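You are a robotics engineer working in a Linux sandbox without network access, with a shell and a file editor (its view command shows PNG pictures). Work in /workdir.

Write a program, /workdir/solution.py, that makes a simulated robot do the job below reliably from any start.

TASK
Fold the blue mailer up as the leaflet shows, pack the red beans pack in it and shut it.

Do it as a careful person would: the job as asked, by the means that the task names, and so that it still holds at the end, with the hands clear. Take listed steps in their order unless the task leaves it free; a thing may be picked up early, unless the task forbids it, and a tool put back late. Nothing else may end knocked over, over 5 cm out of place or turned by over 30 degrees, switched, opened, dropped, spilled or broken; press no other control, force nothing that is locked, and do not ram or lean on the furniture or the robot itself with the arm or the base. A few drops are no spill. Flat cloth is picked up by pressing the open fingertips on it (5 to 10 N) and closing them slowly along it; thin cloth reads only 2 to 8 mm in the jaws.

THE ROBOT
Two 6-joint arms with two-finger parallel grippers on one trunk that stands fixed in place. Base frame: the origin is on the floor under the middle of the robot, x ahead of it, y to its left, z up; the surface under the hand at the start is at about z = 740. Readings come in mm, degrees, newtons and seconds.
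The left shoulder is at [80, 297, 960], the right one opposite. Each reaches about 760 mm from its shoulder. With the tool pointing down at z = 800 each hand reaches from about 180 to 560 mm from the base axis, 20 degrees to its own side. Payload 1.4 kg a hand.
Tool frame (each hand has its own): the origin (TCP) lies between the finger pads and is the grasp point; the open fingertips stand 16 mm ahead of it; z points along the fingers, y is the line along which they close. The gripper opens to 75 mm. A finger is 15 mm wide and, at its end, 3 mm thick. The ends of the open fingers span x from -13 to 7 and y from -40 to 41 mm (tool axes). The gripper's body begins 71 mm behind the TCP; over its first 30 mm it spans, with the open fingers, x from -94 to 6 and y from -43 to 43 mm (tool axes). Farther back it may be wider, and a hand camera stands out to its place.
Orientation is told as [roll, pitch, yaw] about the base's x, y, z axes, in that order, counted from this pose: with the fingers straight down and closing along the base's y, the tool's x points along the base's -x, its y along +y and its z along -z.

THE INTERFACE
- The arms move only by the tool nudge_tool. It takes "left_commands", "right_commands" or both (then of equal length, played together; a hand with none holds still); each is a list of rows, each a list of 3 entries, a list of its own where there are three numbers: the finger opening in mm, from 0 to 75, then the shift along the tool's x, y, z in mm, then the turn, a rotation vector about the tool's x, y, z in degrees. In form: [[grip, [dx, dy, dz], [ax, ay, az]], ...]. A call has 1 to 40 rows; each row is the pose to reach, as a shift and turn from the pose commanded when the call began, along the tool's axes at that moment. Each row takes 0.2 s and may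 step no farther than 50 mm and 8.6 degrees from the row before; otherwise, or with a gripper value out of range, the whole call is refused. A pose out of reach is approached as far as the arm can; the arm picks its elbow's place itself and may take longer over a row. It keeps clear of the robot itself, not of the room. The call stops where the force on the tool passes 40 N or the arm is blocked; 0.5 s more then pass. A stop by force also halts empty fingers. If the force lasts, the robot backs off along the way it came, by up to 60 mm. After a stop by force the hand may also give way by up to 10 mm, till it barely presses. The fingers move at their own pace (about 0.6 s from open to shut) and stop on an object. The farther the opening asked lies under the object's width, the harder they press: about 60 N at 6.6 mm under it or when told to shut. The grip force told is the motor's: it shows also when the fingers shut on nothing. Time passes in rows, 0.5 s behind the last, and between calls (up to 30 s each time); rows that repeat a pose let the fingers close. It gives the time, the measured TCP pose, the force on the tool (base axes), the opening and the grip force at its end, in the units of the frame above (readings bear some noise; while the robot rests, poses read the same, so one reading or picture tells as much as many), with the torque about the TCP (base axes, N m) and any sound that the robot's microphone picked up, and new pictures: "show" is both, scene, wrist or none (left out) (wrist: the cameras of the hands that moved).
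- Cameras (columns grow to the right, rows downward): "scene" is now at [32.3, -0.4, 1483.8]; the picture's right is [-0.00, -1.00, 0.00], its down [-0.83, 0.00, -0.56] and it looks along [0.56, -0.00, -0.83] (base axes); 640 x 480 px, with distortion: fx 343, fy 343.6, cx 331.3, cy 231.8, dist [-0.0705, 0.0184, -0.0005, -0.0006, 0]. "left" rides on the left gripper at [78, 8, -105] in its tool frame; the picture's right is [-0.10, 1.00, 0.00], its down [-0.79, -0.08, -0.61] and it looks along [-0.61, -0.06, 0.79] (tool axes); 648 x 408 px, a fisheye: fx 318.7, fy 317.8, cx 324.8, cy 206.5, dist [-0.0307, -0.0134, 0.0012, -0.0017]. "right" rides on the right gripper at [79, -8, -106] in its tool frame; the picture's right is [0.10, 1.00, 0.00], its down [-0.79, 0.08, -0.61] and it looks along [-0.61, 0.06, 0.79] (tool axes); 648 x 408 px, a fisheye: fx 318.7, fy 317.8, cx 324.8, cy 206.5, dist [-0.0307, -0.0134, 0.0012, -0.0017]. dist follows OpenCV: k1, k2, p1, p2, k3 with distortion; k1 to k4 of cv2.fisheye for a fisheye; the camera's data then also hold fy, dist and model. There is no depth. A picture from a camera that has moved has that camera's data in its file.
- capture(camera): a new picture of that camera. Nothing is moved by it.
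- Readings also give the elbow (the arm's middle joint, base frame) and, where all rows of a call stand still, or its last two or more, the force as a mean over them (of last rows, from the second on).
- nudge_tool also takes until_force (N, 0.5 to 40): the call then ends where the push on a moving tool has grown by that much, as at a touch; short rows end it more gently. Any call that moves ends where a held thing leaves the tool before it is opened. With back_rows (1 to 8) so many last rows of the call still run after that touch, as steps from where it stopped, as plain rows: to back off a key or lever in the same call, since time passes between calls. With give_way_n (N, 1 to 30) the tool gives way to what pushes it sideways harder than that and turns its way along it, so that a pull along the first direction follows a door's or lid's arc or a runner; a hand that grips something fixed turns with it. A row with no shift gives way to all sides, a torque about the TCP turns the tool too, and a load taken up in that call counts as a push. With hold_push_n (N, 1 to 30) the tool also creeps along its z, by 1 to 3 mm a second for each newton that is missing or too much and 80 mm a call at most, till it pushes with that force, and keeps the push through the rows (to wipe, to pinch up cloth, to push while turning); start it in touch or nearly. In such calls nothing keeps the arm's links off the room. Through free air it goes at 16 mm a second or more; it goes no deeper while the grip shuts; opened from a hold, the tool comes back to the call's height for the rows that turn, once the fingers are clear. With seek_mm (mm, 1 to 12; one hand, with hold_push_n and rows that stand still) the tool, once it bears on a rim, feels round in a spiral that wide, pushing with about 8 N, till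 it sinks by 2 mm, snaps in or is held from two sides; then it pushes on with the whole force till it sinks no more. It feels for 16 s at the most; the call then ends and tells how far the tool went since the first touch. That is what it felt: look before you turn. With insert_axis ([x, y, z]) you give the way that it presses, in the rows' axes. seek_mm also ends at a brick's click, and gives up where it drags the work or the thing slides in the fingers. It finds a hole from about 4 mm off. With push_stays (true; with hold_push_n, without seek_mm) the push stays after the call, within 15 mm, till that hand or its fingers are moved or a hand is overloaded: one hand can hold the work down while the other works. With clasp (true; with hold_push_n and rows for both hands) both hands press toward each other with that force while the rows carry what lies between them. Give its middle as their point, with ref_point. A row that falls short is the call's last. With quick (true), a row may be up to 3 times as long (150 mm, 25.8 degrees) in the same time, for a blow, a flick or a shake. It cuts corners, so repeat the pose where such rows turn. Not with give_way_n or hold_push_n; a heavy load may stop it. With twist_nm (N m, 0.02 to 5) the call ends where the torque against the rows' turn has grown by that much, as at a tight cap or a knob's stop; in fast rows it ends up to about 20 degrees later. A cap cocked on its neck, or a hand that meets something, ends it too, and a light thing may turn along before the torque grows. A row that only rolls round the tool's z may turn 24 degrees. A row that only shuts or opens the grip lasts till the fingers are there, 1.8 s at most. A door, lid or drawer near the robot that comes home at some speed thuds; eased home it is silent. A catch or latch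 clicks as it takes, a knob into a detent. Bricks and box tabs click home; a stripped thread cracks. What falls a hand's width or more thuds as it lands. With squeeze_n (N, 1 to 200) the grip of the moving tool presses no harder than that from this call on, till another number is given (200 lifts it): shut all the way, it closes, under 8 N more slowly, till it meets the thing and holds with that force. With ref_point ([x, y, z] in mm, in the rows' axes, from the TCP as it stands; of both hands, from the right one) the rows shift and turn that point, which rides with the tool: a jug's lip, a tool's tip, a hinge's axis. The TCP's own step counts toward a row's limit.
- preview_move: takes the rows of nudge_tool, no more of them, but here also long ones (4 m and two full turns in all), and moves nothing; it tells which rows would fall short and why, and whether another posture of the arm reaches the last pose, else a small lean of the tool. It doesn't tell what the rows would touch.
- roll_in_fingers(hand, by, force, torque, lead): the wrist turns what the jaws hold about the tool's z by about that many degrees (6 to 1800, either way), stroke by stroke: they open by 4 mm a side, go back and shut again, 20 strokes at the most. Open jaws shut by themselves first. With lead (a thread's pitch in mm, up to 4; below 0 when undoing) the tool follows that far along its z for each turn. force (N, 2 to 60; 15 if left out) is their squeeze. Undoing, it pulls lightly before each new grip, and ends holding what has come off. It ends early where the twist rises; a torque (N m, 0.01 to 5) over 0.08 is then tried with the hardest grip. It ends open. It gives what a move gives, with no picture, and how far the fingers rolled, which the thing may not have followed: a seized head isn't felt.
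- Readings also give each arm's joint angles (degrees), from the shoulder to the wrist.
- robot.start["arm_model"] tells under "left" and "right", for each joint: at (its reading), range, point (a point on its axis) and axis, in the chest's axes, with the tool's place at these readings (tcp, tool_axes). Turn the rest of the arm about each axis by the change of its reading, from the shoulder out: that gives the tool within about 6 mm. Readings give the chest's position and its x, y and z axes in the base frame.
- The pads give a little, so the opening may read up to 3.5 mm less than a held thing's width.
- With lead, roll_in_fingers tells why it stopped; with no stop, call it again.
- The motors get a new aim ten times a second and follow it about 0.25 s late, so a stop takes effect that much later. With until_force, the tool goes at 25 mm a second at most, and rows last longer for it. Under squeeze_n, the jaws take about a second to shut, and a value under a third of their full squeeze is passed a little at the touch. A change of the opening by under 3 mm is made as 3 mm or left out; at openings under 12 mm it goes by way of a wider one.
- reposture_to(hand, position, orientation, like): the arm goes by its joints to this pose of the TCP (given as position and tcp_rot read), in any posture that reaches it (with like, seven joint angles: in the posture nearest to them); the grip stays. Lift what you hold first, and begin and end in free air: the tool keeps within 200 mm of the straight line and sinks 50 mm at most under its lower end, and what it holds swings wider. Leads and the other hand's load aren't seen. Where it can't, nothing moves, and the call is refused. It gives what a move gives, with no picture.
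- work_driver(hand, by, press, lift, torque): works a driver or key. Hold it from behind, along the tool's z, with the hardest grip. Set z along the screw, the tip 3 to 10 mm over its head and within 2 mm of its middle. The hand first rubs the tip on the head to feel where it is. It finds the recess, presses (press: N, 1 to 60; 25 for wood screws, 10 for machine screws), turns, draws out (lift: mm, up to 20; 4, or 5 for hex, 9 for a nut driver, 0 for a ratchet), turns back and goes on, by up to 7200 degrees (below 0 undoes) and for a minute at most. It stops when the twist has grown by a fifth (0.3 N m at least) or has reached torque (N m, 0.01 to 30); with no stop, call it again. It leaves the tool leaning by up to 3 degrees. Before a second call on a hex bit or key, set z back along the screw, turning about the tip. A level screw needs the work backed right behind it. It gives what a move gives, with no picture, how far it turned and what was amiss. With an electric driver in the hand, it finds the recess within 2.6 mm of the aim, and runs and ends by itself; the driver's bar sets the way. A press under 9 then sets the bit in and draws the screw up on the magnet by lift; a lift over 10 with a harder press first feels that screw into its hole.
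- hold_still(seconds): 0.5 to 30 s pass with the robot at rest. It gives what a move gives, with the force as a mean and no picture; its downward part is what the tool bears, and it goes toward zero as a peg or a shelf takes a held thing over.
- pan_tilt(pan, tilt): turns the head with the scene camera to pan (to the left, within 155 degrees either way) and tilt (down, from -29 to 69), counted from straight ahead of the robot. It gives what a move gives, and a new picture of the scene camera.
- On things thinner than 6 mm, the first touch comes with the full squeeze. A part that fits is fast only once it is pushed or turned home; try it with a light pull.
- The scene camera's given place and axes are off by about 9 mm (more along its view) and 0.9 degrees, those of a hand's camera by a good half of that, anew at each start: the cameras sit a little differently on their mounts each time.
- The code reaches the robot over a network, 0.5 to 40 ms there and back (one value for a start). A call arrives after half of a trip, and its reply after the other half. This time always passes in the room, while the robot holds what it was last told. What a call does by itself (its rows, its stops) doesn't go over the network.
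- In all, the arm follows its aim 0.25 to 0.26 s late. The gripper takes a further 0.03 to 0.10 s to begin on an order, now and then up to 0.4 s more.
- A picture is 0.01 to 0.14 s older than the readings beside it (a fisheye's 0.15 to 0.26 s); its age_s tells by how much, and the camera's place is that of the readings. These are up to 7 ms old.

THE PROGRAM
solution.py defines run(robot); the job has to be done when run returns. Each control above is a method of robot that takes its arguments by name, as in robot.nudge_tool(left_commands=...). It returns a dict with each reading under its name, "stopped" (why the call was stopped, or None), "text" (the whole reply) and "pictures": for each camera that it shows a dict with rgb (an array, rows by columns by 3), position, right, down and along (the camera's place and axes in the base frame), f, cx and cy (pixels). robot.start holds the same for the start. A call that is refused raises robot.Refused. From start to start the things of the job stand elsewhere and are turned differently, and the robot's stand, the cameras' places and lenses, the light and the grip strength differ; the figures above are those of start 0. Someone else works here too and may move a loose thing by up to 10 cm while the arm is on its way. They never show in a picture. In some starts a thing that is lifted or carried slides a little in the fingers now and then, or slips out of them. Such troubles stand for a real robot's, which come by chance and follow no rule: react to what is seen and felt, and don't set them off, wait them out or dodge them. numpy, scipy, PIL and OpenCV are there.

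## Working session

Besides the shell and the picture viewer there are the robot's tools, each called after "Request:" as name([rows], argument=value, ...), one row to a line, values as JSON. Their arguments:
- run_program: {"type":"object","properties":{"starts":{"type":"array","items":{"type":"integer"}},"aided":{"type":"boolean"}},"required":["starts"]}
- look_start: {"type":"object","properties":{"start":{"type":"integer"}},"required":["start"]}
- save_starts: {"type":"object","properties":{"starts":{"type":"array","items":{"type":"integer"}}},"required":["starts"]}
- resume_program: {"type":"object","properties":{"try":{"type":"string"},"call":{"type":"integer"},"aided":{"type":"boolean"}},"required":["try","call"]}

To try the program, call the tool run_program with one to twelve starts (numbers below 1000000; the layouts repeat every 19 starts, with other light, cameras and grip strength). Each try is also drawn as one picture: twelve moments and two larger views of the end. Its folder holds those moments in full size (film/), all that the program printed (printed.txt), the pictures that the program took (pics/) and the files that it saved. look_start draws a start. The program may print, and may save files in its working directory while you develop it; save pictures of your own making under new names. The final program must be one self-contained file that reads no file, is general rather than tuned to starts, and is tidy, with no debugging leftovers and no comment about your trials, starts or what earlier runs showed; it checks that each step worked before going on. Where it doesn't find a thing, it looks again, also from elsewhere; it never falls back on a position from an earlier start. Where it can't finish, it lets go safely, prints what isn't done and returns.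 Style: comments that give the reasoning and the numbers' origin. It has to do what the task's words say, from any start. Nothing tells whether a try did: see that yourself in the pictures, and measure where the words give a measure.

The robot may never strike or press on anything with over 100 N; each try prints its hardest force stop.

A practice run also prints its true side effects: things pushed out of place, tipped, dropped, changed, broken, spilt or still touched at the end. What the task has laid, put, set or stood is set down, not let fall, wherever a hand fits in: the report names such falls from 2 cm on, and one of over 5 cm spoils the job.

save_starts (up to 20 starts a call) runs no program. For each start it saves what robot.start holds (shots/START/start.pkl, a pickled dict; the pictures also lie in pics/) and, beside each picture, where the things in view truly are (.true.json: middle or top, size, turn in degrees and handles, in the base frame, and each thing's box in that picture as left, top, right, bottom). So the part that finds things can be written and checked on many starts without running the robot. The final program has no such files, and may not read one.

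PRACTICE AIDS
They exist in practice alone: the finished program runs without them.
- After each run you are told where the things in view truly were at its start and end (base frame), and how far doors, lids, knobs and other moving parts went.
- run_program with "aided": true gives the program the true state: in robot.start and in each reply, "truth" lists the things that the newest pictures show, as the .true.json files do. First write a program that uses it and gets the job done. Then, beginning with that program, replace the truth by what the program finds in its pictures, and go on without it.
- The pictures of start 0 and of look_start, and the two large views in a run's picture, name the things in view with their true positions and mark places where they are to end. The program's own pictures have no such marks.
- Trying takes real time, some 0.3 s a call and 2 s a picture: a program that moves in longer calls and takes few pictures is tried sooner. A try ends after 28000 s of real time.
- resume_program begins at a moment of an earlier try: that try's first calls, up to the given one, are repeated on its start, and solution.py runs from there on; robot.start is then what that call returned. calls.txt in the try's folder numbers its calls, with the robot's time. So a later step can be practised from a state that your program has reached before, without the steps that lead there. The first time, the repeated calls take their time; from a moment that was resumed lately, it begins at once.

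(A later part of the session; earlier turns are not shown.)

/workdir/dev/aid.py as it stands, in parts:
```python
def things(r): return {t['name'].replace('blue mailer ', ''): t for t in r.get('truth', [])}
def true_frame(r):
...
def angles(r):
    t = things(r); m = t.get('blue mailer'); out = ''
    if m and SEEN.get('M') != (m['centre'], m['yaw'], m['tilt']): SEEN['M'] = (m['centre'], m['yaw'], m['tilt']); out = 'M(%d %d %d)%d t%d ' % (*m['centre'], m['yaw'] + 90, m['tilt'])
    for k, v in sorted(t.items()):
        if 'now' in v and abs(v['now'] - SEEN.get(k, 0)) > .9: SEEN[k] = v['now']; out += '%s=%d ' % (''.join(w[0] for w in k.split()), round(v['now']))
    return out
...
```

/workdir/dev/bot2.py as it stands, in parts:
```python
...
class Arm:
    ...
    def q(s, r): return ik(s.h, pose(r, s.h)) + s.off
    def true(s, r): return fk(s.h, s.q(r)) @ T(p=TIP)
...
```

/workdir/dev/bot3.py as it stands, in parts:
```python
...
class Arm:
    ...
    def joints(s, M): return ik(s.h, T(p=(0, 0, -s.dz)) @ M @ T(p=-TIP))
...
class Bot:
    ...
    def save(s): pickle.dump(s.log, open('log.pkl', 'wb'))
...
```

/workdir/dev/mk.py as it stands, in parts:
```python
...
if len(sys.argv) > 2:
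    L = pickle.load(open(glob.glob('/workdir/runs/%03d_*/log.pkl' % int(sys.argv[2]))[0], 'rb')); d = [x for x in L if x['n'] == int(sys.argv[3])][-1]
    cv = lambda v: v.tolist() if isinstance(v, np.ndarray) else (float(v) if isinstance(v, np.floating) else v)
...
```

View /workdir/dev/v.png

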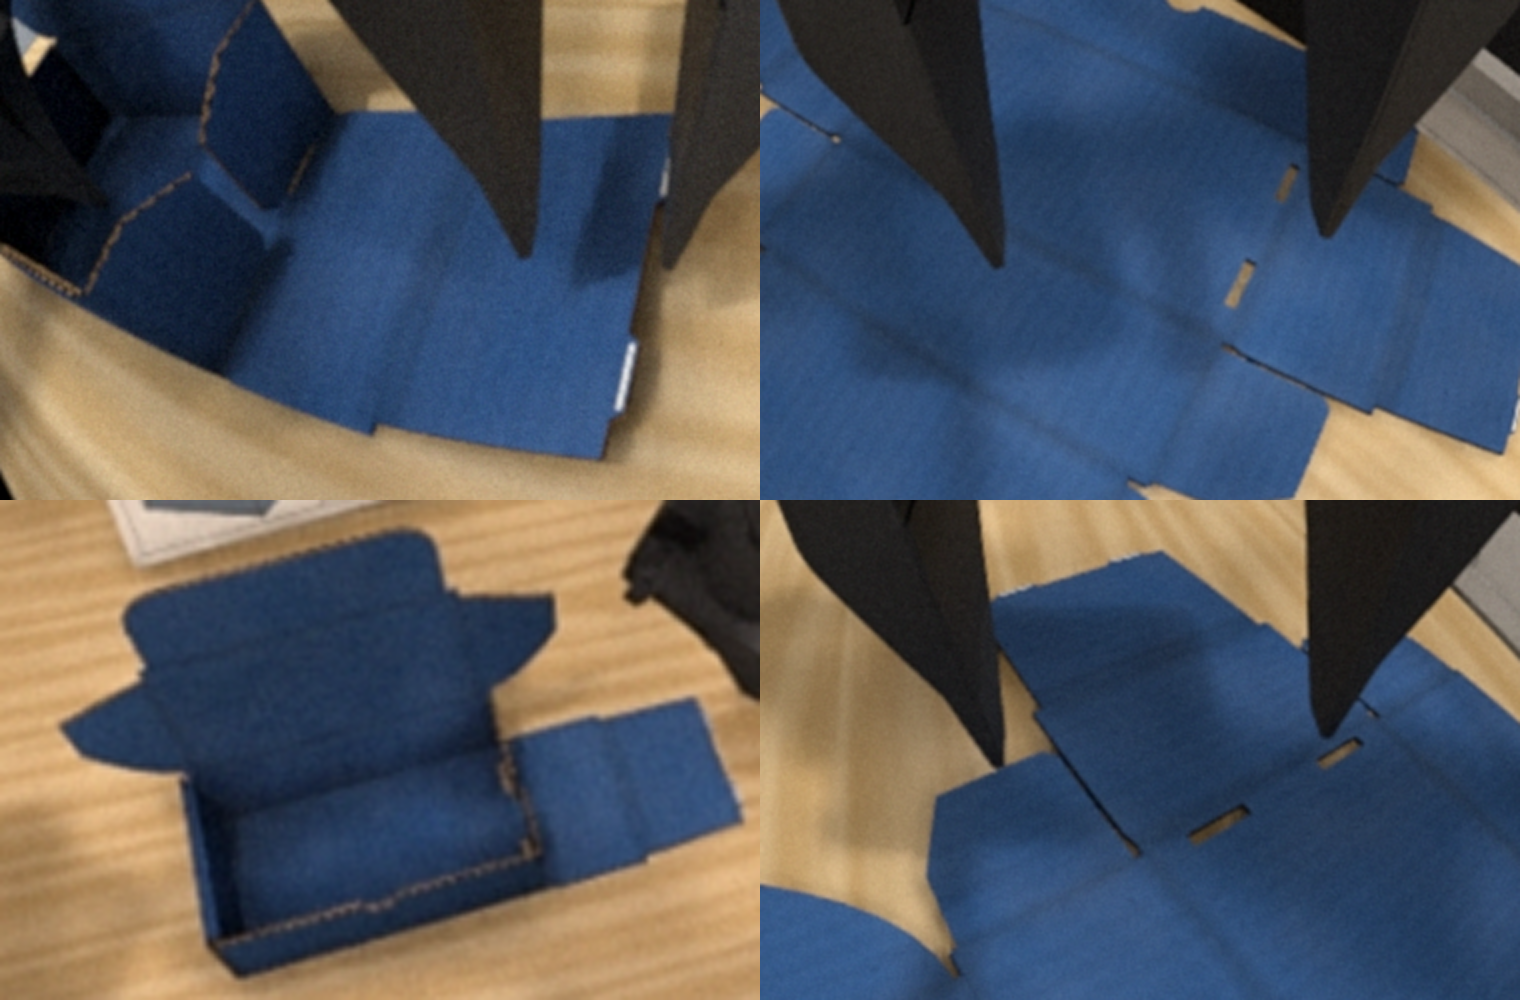

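```bash
mkdir -p /workdir/dev/src; cd /workdir/dev/src; cat > p1_geometry.py <<'E'
"""Fold the blue mailer up from its flat blank, put the red pack in it and shut it.

Lengths are in mm, angles in degrees and forces in N. A pose is a 4 x 4 matrix. The mailer's frame has its origin on
the table under the middle of the floor, x toward the lid and z up. A hand's "own" coordinates are those of that frame
with y counted toward the hand's side, so that one description of a move serves either hand.
"""
import re

import cv2
import numpy as np
from scipy.ndimage import map_coordinates
from scipy.optimize import least_squares
from scipy.spatial.transform import Rotation


class Trouble(Exception):
    """A step didn't go as planned."""


# ------------------------------------------------------------------------------------------------------------ geometry

EYE = np.eye(4)
DOWN = np.diag([-1., 1., -1.])  # the tool's axes with the fingers straight down


def cs(a):
    return np.cos(np.radians(a)), np.sin(np.radians(a))


def rx(a):
    c, s = cs(a)
    return np.array([[1, 0, 0], [0, c, -s], [0, s, c]])


def ry(a):
    c, s = cs(a)
    return np.array([[c, 0, s], [0, 1, 0], [-s, 0, c]])


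def rz(a):
    c, s = cs(a)
    return np.array([[c, -s, 0], [s, c, 0], [0, 0, 1]])


def T(R=EYE[:3, :3], p=(0, 0, 0)):
    M = EYE.copy()
    M[:3, :3], M[:3, 3] = R, p
    return M


def inv(M):
    return T(M[:3, :3].T, -M[:3, :3].T @ M[:3, 3])


def app(M, points):
    return np.asarray(points, float) @ M[:3, :3].T + M[:3, 3]


def unit(v):
    return v / (np.linalg.norm(v, axis=-1, keepdims=True) + 1e-9)


def exp6(v):
    """The pose with the shift v[:3] and the rotation vector v[3:]."""
    return T(Rotation.from_rotvec(v[3:], degrees=True).as_matrix(), v[:3])


def log6(M):
    return np.r_[M[:3, 3], Rotation.from_matrix(M[:3, :3]).as_rotvec(degrees=True)]


def gap(A, B):
    """Distance and angle between two poses."""
    v = log6(inv(A) @ B)
    return np.array([np.linalg.norm(v[:3]), np.linalg.norm(v[3:])])


def between(A, B, share):
    return A @ exp6(share * log6(inv(A) @ B))


def lerp(x, xs, ys):
    return float(np.interp(x, xs, ys))


TABLE = 740.  # height of the table top


def lying(x, y, yaw):
    """The pose of a thing that lies on the table."""
    return T(rz(yaw), (x, y, TABLE))


def place_of(M):
    return np.array([M[0, 3], M[1, 3], np.degrees(np.arctan2(M[1, 0], M[0, 0]))])


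# ---------------------------------------------------------------------------------------------------------- kinematics

HANDS = ('left', 'right')
OTHER = {'left': 'right', 'right': 'left'}
SIDE = {'left': 1., 'right': -1.}
# Link lengths and joint ranges, as the robot's arm model gives them.
SHOULDER = np.array([60., 300., 960.])
NECK, UPPER, FORE, CRANK, WRIST, HAND, OFFSET = 20., 264., 245., 60., 73.9, 166.4, 44.
LOWEST = np.array([-148., -88, 2, -88, 2, -118])
HIGHEST = np.array([173., 118, 175, 88, 178, 118])
TIP = np.array([.5, 0, 16.])  # the middle between the fingertips, in the tool's frame


def links(hand, q):
    """The frames of the six joints and of the tool."""
    s = SIDE[hand]
    steps = [T(rz(-s * q[0]), SHOULDER * (1, s, 1)), T(ry(q[1]), (NECK, 0, 0)), T(ry(q[2]), (0, 0, UPPER)),
             T(ry(q[3]), (-CRANK, 0, FORE)), T(rx(-s * (q[4] - 90)), (0, 0, WRIST)), T(rz(-s * q[5])),
             T(p=(OFFSET, 0, HAND))]
    for i in range(1, 7):
        steps[i] = steps[i - 1] @ steps[i]
    return steps


def fk(hand, q):
    return links(hand, q)[-1]


def ik(hand, tool):
    """The joint angles for a pose of the tool, with the elbow up; NaN where the arm is too short."""
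    s = SIDE[hand]
    wrist = app(tool, (-OFFSET, 0, -HAND)) - SHOULDER * (1, s, 1)
    yaw = np.degrees(np.arctan2(wrist[1], wrist[0]))
    wrist, axes = rz(-yaw) @ wrist, rz(-yaw) @ tool[:3, :3]
    swing = s * np.degrees(np.arcsin(np.clip(axes[1, 2], -1, 1)))
    pitch = np.degrees(np.arctan2(axes[0, 2], axes[2, 2])) % 360
    u, v = wrist[0] - NECK - WRIST * cs(pitch)[1], wrist[2] - WRIST * cs(pitch)[0]
    fore = np.hypot(FORE, CRANK)
    cosine = (u * u + v * v - UPPER ** 2 - fore ** 2) / (2 * UPPER * fore)
    if abs(cosine) > 1:
        return np.full(6, np.nan)
    bend = np.arccos(cosine)
    q2 = np.degrees(np.arctan2(u, v) - np.arctan2(fore * np.sin(bend), UPPER + fore * cosine))
    q3 = np.degrees(bend + np.arctan2(CRANK, FORE))
    roll = (ry(pitch) @ rx(-s * swing)).T @ axes
    return np.array([-s * yaw, q2, q3, pitch - q2 - q3, 90 + swing,
                     -s * np.degrees(np.arctan2(roll[1, 0], roll[0, 0]))])


def room(q):
    """Degrees left to the nearest joint limit."""
    return -99. if np.isnan(q).any() else min((q - LOWEST).min(), (HIGHEST - q).min())


def torques(hand, q, point, force):
    """The joint torques (N m) that make a force at a point of the tool."""
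    frames, s = links(hand, q), SIDE[hand]
    p = app(frames[-1], point)
    return np.array([sign * np.cross(M[:3, axis], p - M[:3, 3]) @ force / 1000
                     for M, axis, sign in zip(frames, (2, 1, 1, 1, 0, 2), (-s, 1, 1, 1, -s, -s))])


def tool_pose(reading, hand):
    turn = Rotation.from_euler('xyz', reading[hand + '_tcp_rot'], degrees=True).as_matrix()
    return T(turn @ DOWN, reading[hand + '_position'])


# ---------------------------------------------------------------------------------------------------------- the mailer

CARD = 2.8  # thickness; the creases turn about the card's middle plane
MID = CARD / 2
# Creases of the blank, measured in pictures from above.
WALL_X, LID_X, TUCK_X = 54.1, 116.9, 221.
EAR_Y, WING_Y, OUTER_Y, TOP_Y, INNER_Y, END_Y = 94.8, 86.8, 98.2, 161.2, 168.1, 228.5


def blank_panels():
    """name: (parent, side of the parent that it hangs on, place of the crease, outline in the flat blank)"""
    def whole(half):
        return half + [(x, -y) for x, y in half[::-1]]

    ear = [(57.5, EAR_Y), (114.2, EAR_Y), (112.9, 119.7), (98.7, 144.4), (61.3, 144.4)]
    panels = {
        'floor': (None, None, None, whole([(-WALL_X, OUTER_Y), (WALL_X, OUTER_Y)])),
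        'front': ('floor', '-x', -WALL_X,
                  whole([(-WALL_X, EAR_Y), (-116.7, EAR_Y), (-116.7, 11), (-113, 9.5), (-108, 5)])),
        'back': ('floor', '+x', WALL_X, whole([(WALL_X, EAR_Y), (LID_X, EAR_Y)])),
        'lid': ('back', '+x', LID_X, whole([(LID_X, WING_Y), (TUCK_X, WING_Y)])),
        'tuck': ('lid', '+x', TUCK_X, whole([(TUCK_X, 82), (258, 81.8), (267.5, 78.7), (274.2, 71.7), (277.5, 62)]))}
    for hand, s in SIDE.items():
        for name, parent, y, outline in (
                ('front ear', 'front', EAR_Y, [(-x, y) for x, y in ear]),
                ('back ear', 'back', EAR_Y, ear),
                ('wing', 'lid', WING_Y, [(119.5, WING_Y), (123.7, 101.8), (130.9, 113.2), (141.7, 124.5),
                                         (163.5, 140.2), (195.5, 140.3), (214.6, WING_Y)]),
                ('outer', 'floor', OUTER_Y, [(-55, OUTER_Y), (-55, TOP_Y), (55, TOP_Y), (55, OUTER_Y)]),
                ('top', hand + ' outer', TOP_Y, [(-52, TOP_Y), (-51, INNER_Y), (51, INNER_Y), (52, TOP_Y)]),
                ('inner', hand + ' top', INNER_Y, [(-51, INNER_Y), (-47.9, END_Y), (47.9, END_Y), (51, INNER_Y)])):
            panels[hand + ' ' + name] = (parent, '+y' if s > 0 else '-y', s * y, [(a, s * b) for a, b in outline])
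    return panels


PANELS = blank_panels()


def panel_frames(fold):
    """For each panel the pose that takes it from the flat blank to its place at these crease angles."""
    frames = {}
    for name, (parent, side, where, _) in PANELS.items():
        if parent is None:
            frames[name] = EYE
            continue
        a = fold.get(name, 0.) * (1 if side[0] == '+' else -1)
        R, p = (ry(-a), np.array([where, 0, MID])) if side[1] == 'x' else (rx(a), np.array([0, where, MID]))
        frames[name] = frames[parent] @ T(R, p - R @ p)
    return frames


E
cat > p2_vision.py <<'E'
# -------------------------------------------------------------------------------------------------------------- vision

def inside(outline, points):
    """Which points lie in a polygon (even-odd rule)."""
    a = np.array(outline, float)
    b = np.roll(a, -1, 0)
    x, y = points[:, :1], points[:, 1:2]
    crossing = a[:, 0] + (y - a[:, 1]) * (b[:, 0] - a[:, 0]) / (b[:, 1] - a[:, 1] + 1e-9)
    return (((a[:, 1] > y) != (b[:, 1] > y)) & (x < crossing)).sum(1) % 2 == 1


def edge_samples(spacing=5.):
    """Points along every panel's border in the flat blank: their panel, place and outward direction."""
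    rows = []
    for i, (_, _, _, outline) in enumerate(PANELS.values()):
        corners = np.array(outline, float)
        for a, b in zip(corners, np.roll(corners, -1, 0)):
            out = unit(b - a)[::-1] * (1, -1)
            out *= -1 if inside(outline, ((a + b) / 2 + .3 * out)[None])[0] else 1
            count = int((np.linalg.norm(b - a) - 2) / spacing + .5)
            rows += [(i, *(a + (b - a) * (k + .5) / count), MID, *out, 0) for k in range(count)]
    rows = np.array(rows)
    return rows[:, 0].astype(int), rows[:, 1:4], rows[:, 4:]


EDGE_PANEL, EDGE_POINT, EDGE_OUT = edge_samples()


def card_hit(frames, origin, directions):
    """How far rays go till they meet a face of the card (inf where they pass it by)."""
    nearest = np.full(len(directions), np.inf)
    for M, (_, _, _, outline) in zip(frames, PANELS.values()):
        o, d = app(inv(M), origin), directions @ M[:3, :3]
        for z in (0, CARD):
            t = (z - o[2]) / (d[:, 2] + 1e-9)
            nearest = np.where((t > 0) & inside(outline, o + t[:, None] * d), np.minimum(nearest, t), nearest)
    return nearest


class Shot:
    """A picture, with its lens, its camera's place as told and the colour images that the searches run on."""

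    def __init__(self, camera, picture, reading):
        self.camera = camera
        self.focal, self.centre = np.array([picture['f'], picture['fy']]), np.array([picture['cx'], picture['cy']])
        self.dist, self.fisheye = np.array(picture['dist'], float), picture['model'] == 'fisheye'
        u, _, v = np.linalg.svd(np.c_[picture['right'], picture['down'], picture['along']])
        self.told = T(u @ v, picture['position'])
        if camera in HANDS:
            tool = tool_pose(reading, camera)
            self.joints, self.mount = ik(camera, tool), inv(tool) @ self.told
        self.rgb = cv2.GaussianBlur(picture['rgb'].astype(np.float32), (0, 0), .7)
        self.red, _, blue = cv2.split(self.rgb)
        self.cool = blue - self.red  # high on the card, low on wood
        self.blueness = self.cool / (blue + self.red + 25)  # the same, whatever the light

    def project(self, points):
        """Pixels of points that are given in the camera's frame."""
        k, xy = self.dist, points[..., :2]
        if self.fisheye:
            r = np.linalg.norm(xy, axis=-1, keepdims=True) + 1e-9
            t = np.arctan2(r, points[..., 2:])
            t2 = np.minimum(t * t, 2.2)
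            xy = xy * t / r * (1 + t2 * (k[0] + t2 * (k[1] + t2 * (k[2] + t2 * k[3]))))
        else:
            xy = xy / np.maximum(points[..., 2:], 1.)
            r2 = np.minimum((xy * xy).sum(-1, keepdims=True), 3.)
            skew = k[[3, 2]]
            xy = xy * (1 + r2 * (k[0] + r2 * (k[1] + r2 * k[4])) + 2 * (xy @ skew)[..., None]) + r2 * skew
        return self.centre + self.focal * xy

    @staticmethod
    def read(image, pixels):
        return map_coordinates(image, [pixels[..., 1], pixels[..., 0]], order=1, cval=0.)

    def from_above(self, image, camera, height, xs, ys):
        """An image resampled on a level grid in the base frame."""
        x, y = np.meshgrid(xs, ys, indexing='ij')
        pixels = self.project(app(inv(camera), np.stack([x, y, 0 * x + height], -1))).astype(np.float32)
        return cv2.remap(image.astype(np.float32), pixels[..., 0], pixels[..., 1], cv2.INTER_LINEAR)

    def find_outline(self, pixels, normals, reach):
        """Search along the normals for steps from the card to something light. Gives the offsets and which hold."""
        steps = np.arange(-reach - 3, reach + 3.1, .5)
        line = pixels[:, None] + steps[:, None] * normals[:, None]
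        blueness, cool, red = (self.read(image, line) for image in (self.blueness, self.cool, self.red))
        # The black fingers aren't blue either, but they are as dark in red as the card is.
        fits = (blueness[:, :-12] > .15) & (blueness[:, 12:] < .07) & (red[:, 12:] > np.maximum(red[:, :-12] + 35, 80))
        drop = (cool[:, 4:-8] - cool[:, 8:-4]) * fits
        return peaks(drop, cool[:, 5:-7] - cool[:, 7:-5], steps[6:-6], 10)


def peaks(strength, sharp, steps, least):
    """For each row the offset of its strongest (and of equal ones the nearest) peak, and whether it is strong."""
    best = np.argmax(strength * (1 - .3 * abs(steps) / steps[-1]), 1)
    near = np.clip(best[:, None] + np.arange(-4, 5), 0, len(steps) - 1)
    weight = np.maximum(np.take_along_axis(sharp, near, 1), 0) ** 2 + 1e-9
    return (weight * steps[near]).sum(1) / weight.sum(1), strength[np.arange(len(best)), best] > least


def outline_points(shot, camera, fold):
    """The edge samples on the mailer's outline as a camera (pose in the mailer's frame) sees it: their panels,
    places in the flat blank, pixels and outward normals in the picture."""
    frames = np.array(list(panel_frames(fold).values()))
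    M, eye = frames[EDGE_PANEL], camera[:3, 3]
    out, face = np.einsum('nij,nj->ni', M[:, :3, :3], EDGE_OUT), M[:, :3, 2]
    middle = np.einsum('nij,nj->ni', M[:, :3, :3], EDGE_POINT) + M[:, :3, 3]
    sight, along = unit(eye - middle), np.cross(out, face)
    # The blue ends at the near face's edge; where the dark cut shows too, it ends about in the middle of that.
    lift = np.sign((sight * face).sum(1)) * np.where((sight * out).sum(1) > 0, 0, MID)
    points = middle + lift[:, None] * face
    away = unit(np.cross(sight, along))
    away *= np.sign((away * out).sum(1))[:, None]
    span = np.linalg.norm(eye - middle, axis=1)[:, None] / shot.focal[0]  # mm for a pixel
    keep = abs((sight * along).sum(1)) < .95
    for beside in (2.5 + span, 2.5 + 3.5 * span):
        keep[keep] = np.isinf(card_hit(frames, eye, unit(points + beside * away - eye)[keep]))
    pixels, ahead, outside = (shot.project(app(inv(camera), points[keep] + d)) for d in (0, along[keep], away[keep]))
    normals = unit(ahead - pixels)[:, ::-1] * (1, -1)
    normals *= np.sign(((outside - pixels) * normals).sum(1))[:, None]
    return EDGE_PANEL[keep], EDGE_POINT[keep] + lift[keep, None] * (0, 0, 1), pixels, normals


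def robust_step(misfit, size, scale, prior):
    """One reweighted Gauss-Newton step from zero for misfit(x), whose outliers beyond scale count little."""
    e = misfit(np.zeros(size))
    J = np.stack([(misfit(.01 * d) - e) / .01 for d in np.eye(size)], 1)
    weight = 1 / (1 + (e / scale) ** 2)
    information = J.T @ (J * weight[:, None])
    return -np.linalg.solve(information + prior, J.T @ (weight * e)), information, e


def aim_camera(shot, camera, span):
    """Turn a camera (pose in the flat blank's frame) by up to span degrees till the outline lies on the picture's."""
    card = cv2.GaussianBlur((shot.blueness > .2).astype(np.float32), (0, 0), 3)
    table = cv2.GaussianBlur(((shot.blueness < .05) & (shot.red > 80)).astype(np.float32), (0, 0), 3)
    turns = np.arange(-span, span + .1)
    grid = np.stack(np.meshgrid(turns, turns), -1).reshape(-1, 2)
    shifts = np.radians(grid[:, None]) * shot.focal
    _, points, _, normals = outline_points(shot, camera, {})
    found = []
    for roll in turns[::2]:
        rolled = camera @ T(rz(roll))
        pixels = shot.project(app(inv(rolled), points[::2])) + shifts
        score = (shot.read(card, pixels - 6 * normals[::2]) * shot.read(table, pixels + 6 * normals[::2])).sum(1)
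        u, v = grid[score.argmax()]
        found.append((score.max(), rolled @ exp6(np.array([0, 0, 0, v, -u, 0]))))
    return max(found, key=lambda f: f[0])[1]


def locate_camera(shot, camera, reaches):
    """Fit a camera's pose in the flat blank's frame to the outline. Gives it with its covariance, or None."""
    for reach in reaches:
        _, points, pixels, normals = outline_points(shot, camera, {})
        offsets, found = shot.find_outline(pixels, normals, reach)
        if found.sum() < 40:
            return None
        points, pixels, normals, offsets = points[found], pixels[found], normals[found], offsets[found]
        for _ in range(4):
            step, information, e = robust_step(
                lambda x: ((shot.project(app(inv(camera @ exp6(x)), points)) - pixels) * normals).sum(1) - offsets,
                6, reach / 4, 1e-3 * np.eye(6))
            camera = camera @ exp6(step)
    if (abs(e) < 1).sum() < max(40, .7 * len(e)):
        return None
    # Neighbouring samples share their errors, so each counts as a whole pixel uncertain.
    return camera, np.linalg.inv(information + 1e-3 * np.eye(6))


def match_shape(evidence, outlines, turns, cell):
    """The place (row, column, turn) where a flat shape covers the most evidence, and the share that it covers."""
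    half = int(max(np.hypot(*np.transpose(o)).max() for o in outlines) / cell) + 2
    padded = cv2.copyMakeBorder(evidence, half, half, half, half, cv2.BORDER_CONSTANT, value=0)
    best = (-np.inf, None)
    for turn in turns:
        shape = np.zeros((2 * half + 1, 2 * half + 1), np.float32)
        for outline in outlines:
            corners = (np.array(outline) @ rz(turn)[:2, :2].T / cell + half)[:, ::-1]
            cv2.fillPoly(shape, [np.round(corners * 8).astype(np.int32)], 1., shift=3)
        _, score, _, (column, row) = cv2.minMaxLoc(cv2.matchTemplate(padded, shape / shape.sum(), cv2.TM_CCORR))
        best = max(best, (score, (row, column, turn)))
    return best[1], best[0]


def find_blank(shot, camera):
    """The flat blank's rough pose from one picture, or None."""
    cell = 5.
    xs, ys = np.arange(50, 850, cell), np.arange(-400, 700, cell)
    # Blue speaks for the blank and light things against it; the black hands may hide it, so they count for nothing.
    evidence = np.where(shot.blueness > .2, 1., np.where(shot.red > 90, -1., 0.))
    (row, column, turn), share = match_shape(shot.from_above(evidence, camera, TABLE + CARD, xs, ys),
                                             [p[3] for p in PANELS.values()], range(-180, 180, 3), cell)
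    return lying(xs[row], ys[column], turn) if share > .45 else None


class Calibration:
    """The joints' zero errors and the cameras' mounting errors, fitted to all sightings of the flat blank."""

    # Expected sizes of the errors, from the robot's description.
    JOINT_ERROR = np.array([1.5, 1.5, 1.5, 2.5, 2.5, 2.5])
    MOUNT_ERROR = {'left': np.repeat([3., .35], 3), 'right': np.repeat([3., .35], 3), 'scene': np.repeat([6., .6], 3)}
    SCATTER = np.repeat([.7, .15], 3)  # what zero errors don't explain of a hand's pose: play and sag

    def __init__(self):
        self.joints = {hand: np.zeros(6) for hand in HANDS}
        self.mounts = {camera: np.zeros(6) for camera in self.MOUNT_ERROR}
        self.places = []  # the blank's x, y and yaw, each time that it lay elsewhere
        self.sightings = []

    def camera(self, shot):
        """Where a picture's camera truly was, in the base frame."""
        name = shot.camera
        mount = fk(name, shot.joints + self.joints[name]) @ shot.mount if name in HANDS else shot.told
        return mount @ exp6(self.mounts[name])

    def blank(self):
        return lying(*self.places[-1])

    def add(self, shot):
        """Take in a picture of the blank at its latest place. Tells whether the outline was found in it."""
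        camera = inv(self.blank()) @ self.camera(shot)
        known = sum(s[0].camera == shot.camera for s in self.sightings) >= 3
        if shot.camera in HANDS:
            found = locate_camera(shot, aim_camera(shot, camera, 3 if known else 8), (20, 10, 5, 3, 2))
        else:
            found = locate_camera(shot, camera, (8, 4, 2, 2))
        if found is None:
            return False
        camera, covariance = found
        covariance = covariance + np.diag(self.SCATTER ** 2) * (shot.camera in HANDS)
        self.sightings.append((shot, len(self.places) - 1, inv(camera), np.linalg.cholesky(np.linalg.inv(covariance)).T))
        self.solve()
        return True

    def solve(self):
        parts = [*self.joints.values(), *self.mounts.values(), *self.places]
        sizes = np.concatenate([self.JOINT_ERROR] * 2 + list(self.MOUNT_ERROR.values()))
        start = np.concatenate(parts)

        def misfit(x):
            for part, values in zip(parts, np.split(x, np.cumsum([len(p) for p in parts]))):
                part[:] = values
            seen = [weights @ log6(back @ inv(lying(*self.places[i])) @ self.camera(shot))
                    for shot, i, back, weights in self.sightings]
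            return np.concatenate(seen + [x[:len(sizes)] / sizes, (x - start)[len(sizes):] / 100])

        misfit(least_squares(misfit, start, loss='soft_l1', f_scale=2., max_nfev=12).x)


E
cd ..; cat > new.py <<'E'
import sys, json, pickle, glob, time, os
from PIL import Image
for f in sorted(glob.glob('/workdir/dev/src/p[0-9]*.py')): exec(compile(open(f).read(), f, 'exec'))
np.set_printoptions(suppress=True, precision=1, linewidth=200)
def sheet(ims, cols, out='/workdir/dev/v.png', labels=None):
    h = max(i.shape[0] for i in ims); w = max(i.shape[1] for i in ims); n = (len(ims) + cols - 1) // cols
    W = np.zeros((h * n, w * cols, 3), np.uint8)
    for i, im in enumerate(ims):
        im = np.ascontiguousarray(im).astype(np.uint8).copy()
        if labels is not None: cv2.putText(im, str(labels[i]), (3, 14), 0, .5, (255, 0, 255), 1, cv2.LINE_AA)
        W[h * (i // cols):h * (i // cols) + im.shape[0], w * (i % cols):w * (i % cols) + im.shape[1]] = im
    Image.fromarray(W).save(out)
def rundir(n): return glob.glob('/workdir/runs/%03d_*' % n)[0]
def load(n): return pickle.load(open(rundir(n) + '/log.pkl', 'rb'))
def things(r): return {t['name'].replace('blue mailer ', ''): t for t in r.get('truth', [])}
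E
cat > t.py <<'E'
from new import *
for s in range(19):
    r=pickle.load(open('/workdir/shots/%d/start.pkl'%s,'rb')); d=json.load(open('/workdir/shots/%d/pics/000_scene.true.json'%s)); d=d if isinstance(d,list) else d['things']; m={x['name']:x for x in d}['blue mailer']
    t=time.time(); sh=Shot('scene',r['pictures']['scene'],r); F=find_blank(sh,sh.told); c=Calibration(); c.places.append(place_of(F)); ok=[c.add(sh)]; p0=c.places[0].copy()
    for h in HANDS: ok.append(c.add(Shot(h,r['pictures'][h],r)))
    tr=np.array([*m['centre'][:2],m['yaw']+90]); print(s,place_of(F)-tr,p0-tr,c.places[0]-tr,ok,'%.1f'%(time.time()-t))
L=load(3); c=Calibration(); m=things(L[-1]).get('blue mailer'); print(m, list(L[0].keys())[:30], len(L))
E
python3 t.py
```

```text
0 [-18.  -3.   1.] [-17.6  -2.7   0.3] [-9.7 -1.8  0.1] [True, True, True] 0.5
1 [ 0. -7.  2.] [-0.  -7.   1.3] [-4.7 -6.7 -0.5] [True, True, True] 0.5
2 [-4.  0.  0.] [-1.6  0.6  1.1] [11.3 -1.5 -0.2] [True, True, True] 0.5
3 [-13.   9.   1.] [-12.3   9.    1.6] [-1.9  1.   1. ] [True, True, True] 0.5
4 [-11. -11.  -2.] [-11.  -11.   -1.5] [-10.  -10.8   0.5] [True, True, True] 0.5
5 [-6.  2. -1.] [-7.1  1.2 -0.3] [-10.3  -5.   -0.4] [True, True, True] 0.5
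6 [14. -7. -0.] [ 8.9 -3.5 -1.2] [ 5.5  1.6 -0.3] [True, True, True] 0.5
7 [16. 14. -0.] [15.7 13.8 -0.1] [8.3 5.  0.3] [True, True, True] 0.5
8 [-10.   5.   0.] [-10.    5.    0.1] [-3.1  1.9  0.4] [True, True, True] 0.5
9 [ 5. 11. -1.] [ 5.  11.  -0.7] [ 4.7 -0.7  0. ] [True, True, True] 0.5
10 [5. 0. 2.] [ 4.7 -0.   0.6] [-1.2  1.3  0.2] [True, True, True] 0.5
11 [ 7. 29. -1.] [ 7.  29.  -0.7] [ 1.6 20.5  0.5] [True, True, True] 0.5
12 [-5. 12.  0.] [-4.3  7.4 -0.2] [-1.1 -1.5 -0.7] [True, True, True] 0.5
13 [-16.  -9.  -2.] [-15.9  -9.   -1.2] [-3.  -2.  -0.6] [True, True, True] 0.5
14 [16.  6. -0.] [15.7  5.8 -0.6] [-0.3  2.3  0.5] [True, True, True] 0.5
15 [14.  5. -1.] [14.   5.  -0.5] [7.8 3.2 0.4] [True, True, True] 0.5
16 [ -4. -15.  -1.] [ -3.5 -14.8  -0.2] [ 2.4 -5.6 -0.4] [True, True, True] 0.5
17 [ 11. -13.   0.] [ 11.1 -12.9  -0.2] [10.  -6.3 -0.3] [True, True, True] 0.5
18 [-11. -21.  -1.] [-11.1 -21.1  -0.9] [ 2.1 -9.6 -1.1] [True, True, True] 0.5
{'name': 'blue mailer', 'centre': [321.0, 96.0, 741.0], 'size': [196.0, 108.0, 3.0], 'yaw': -74.0, 'tilt': 0, 'foot_top_z': [740.0, 743.0]} ['stopped', 'clock', 'left_position', 'left_tcp_rot', 'left_ft_force', 'left_ft_torque', 'left_opening', 'left_finger_force', 'left_joint angles', 'left_elbow', 'right_position', 'right_tcp_rot', 'right_ft_force', 'right_ft_torque', 'right_opening', 'right_finger_force', 'right_joint angles', 'right_elbow', 'chest position', 'chest axes', 'head pan, tilt', 'truth', 'pictures', 'arm_model', 'cmd', 'tag', 'n'] 69
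```

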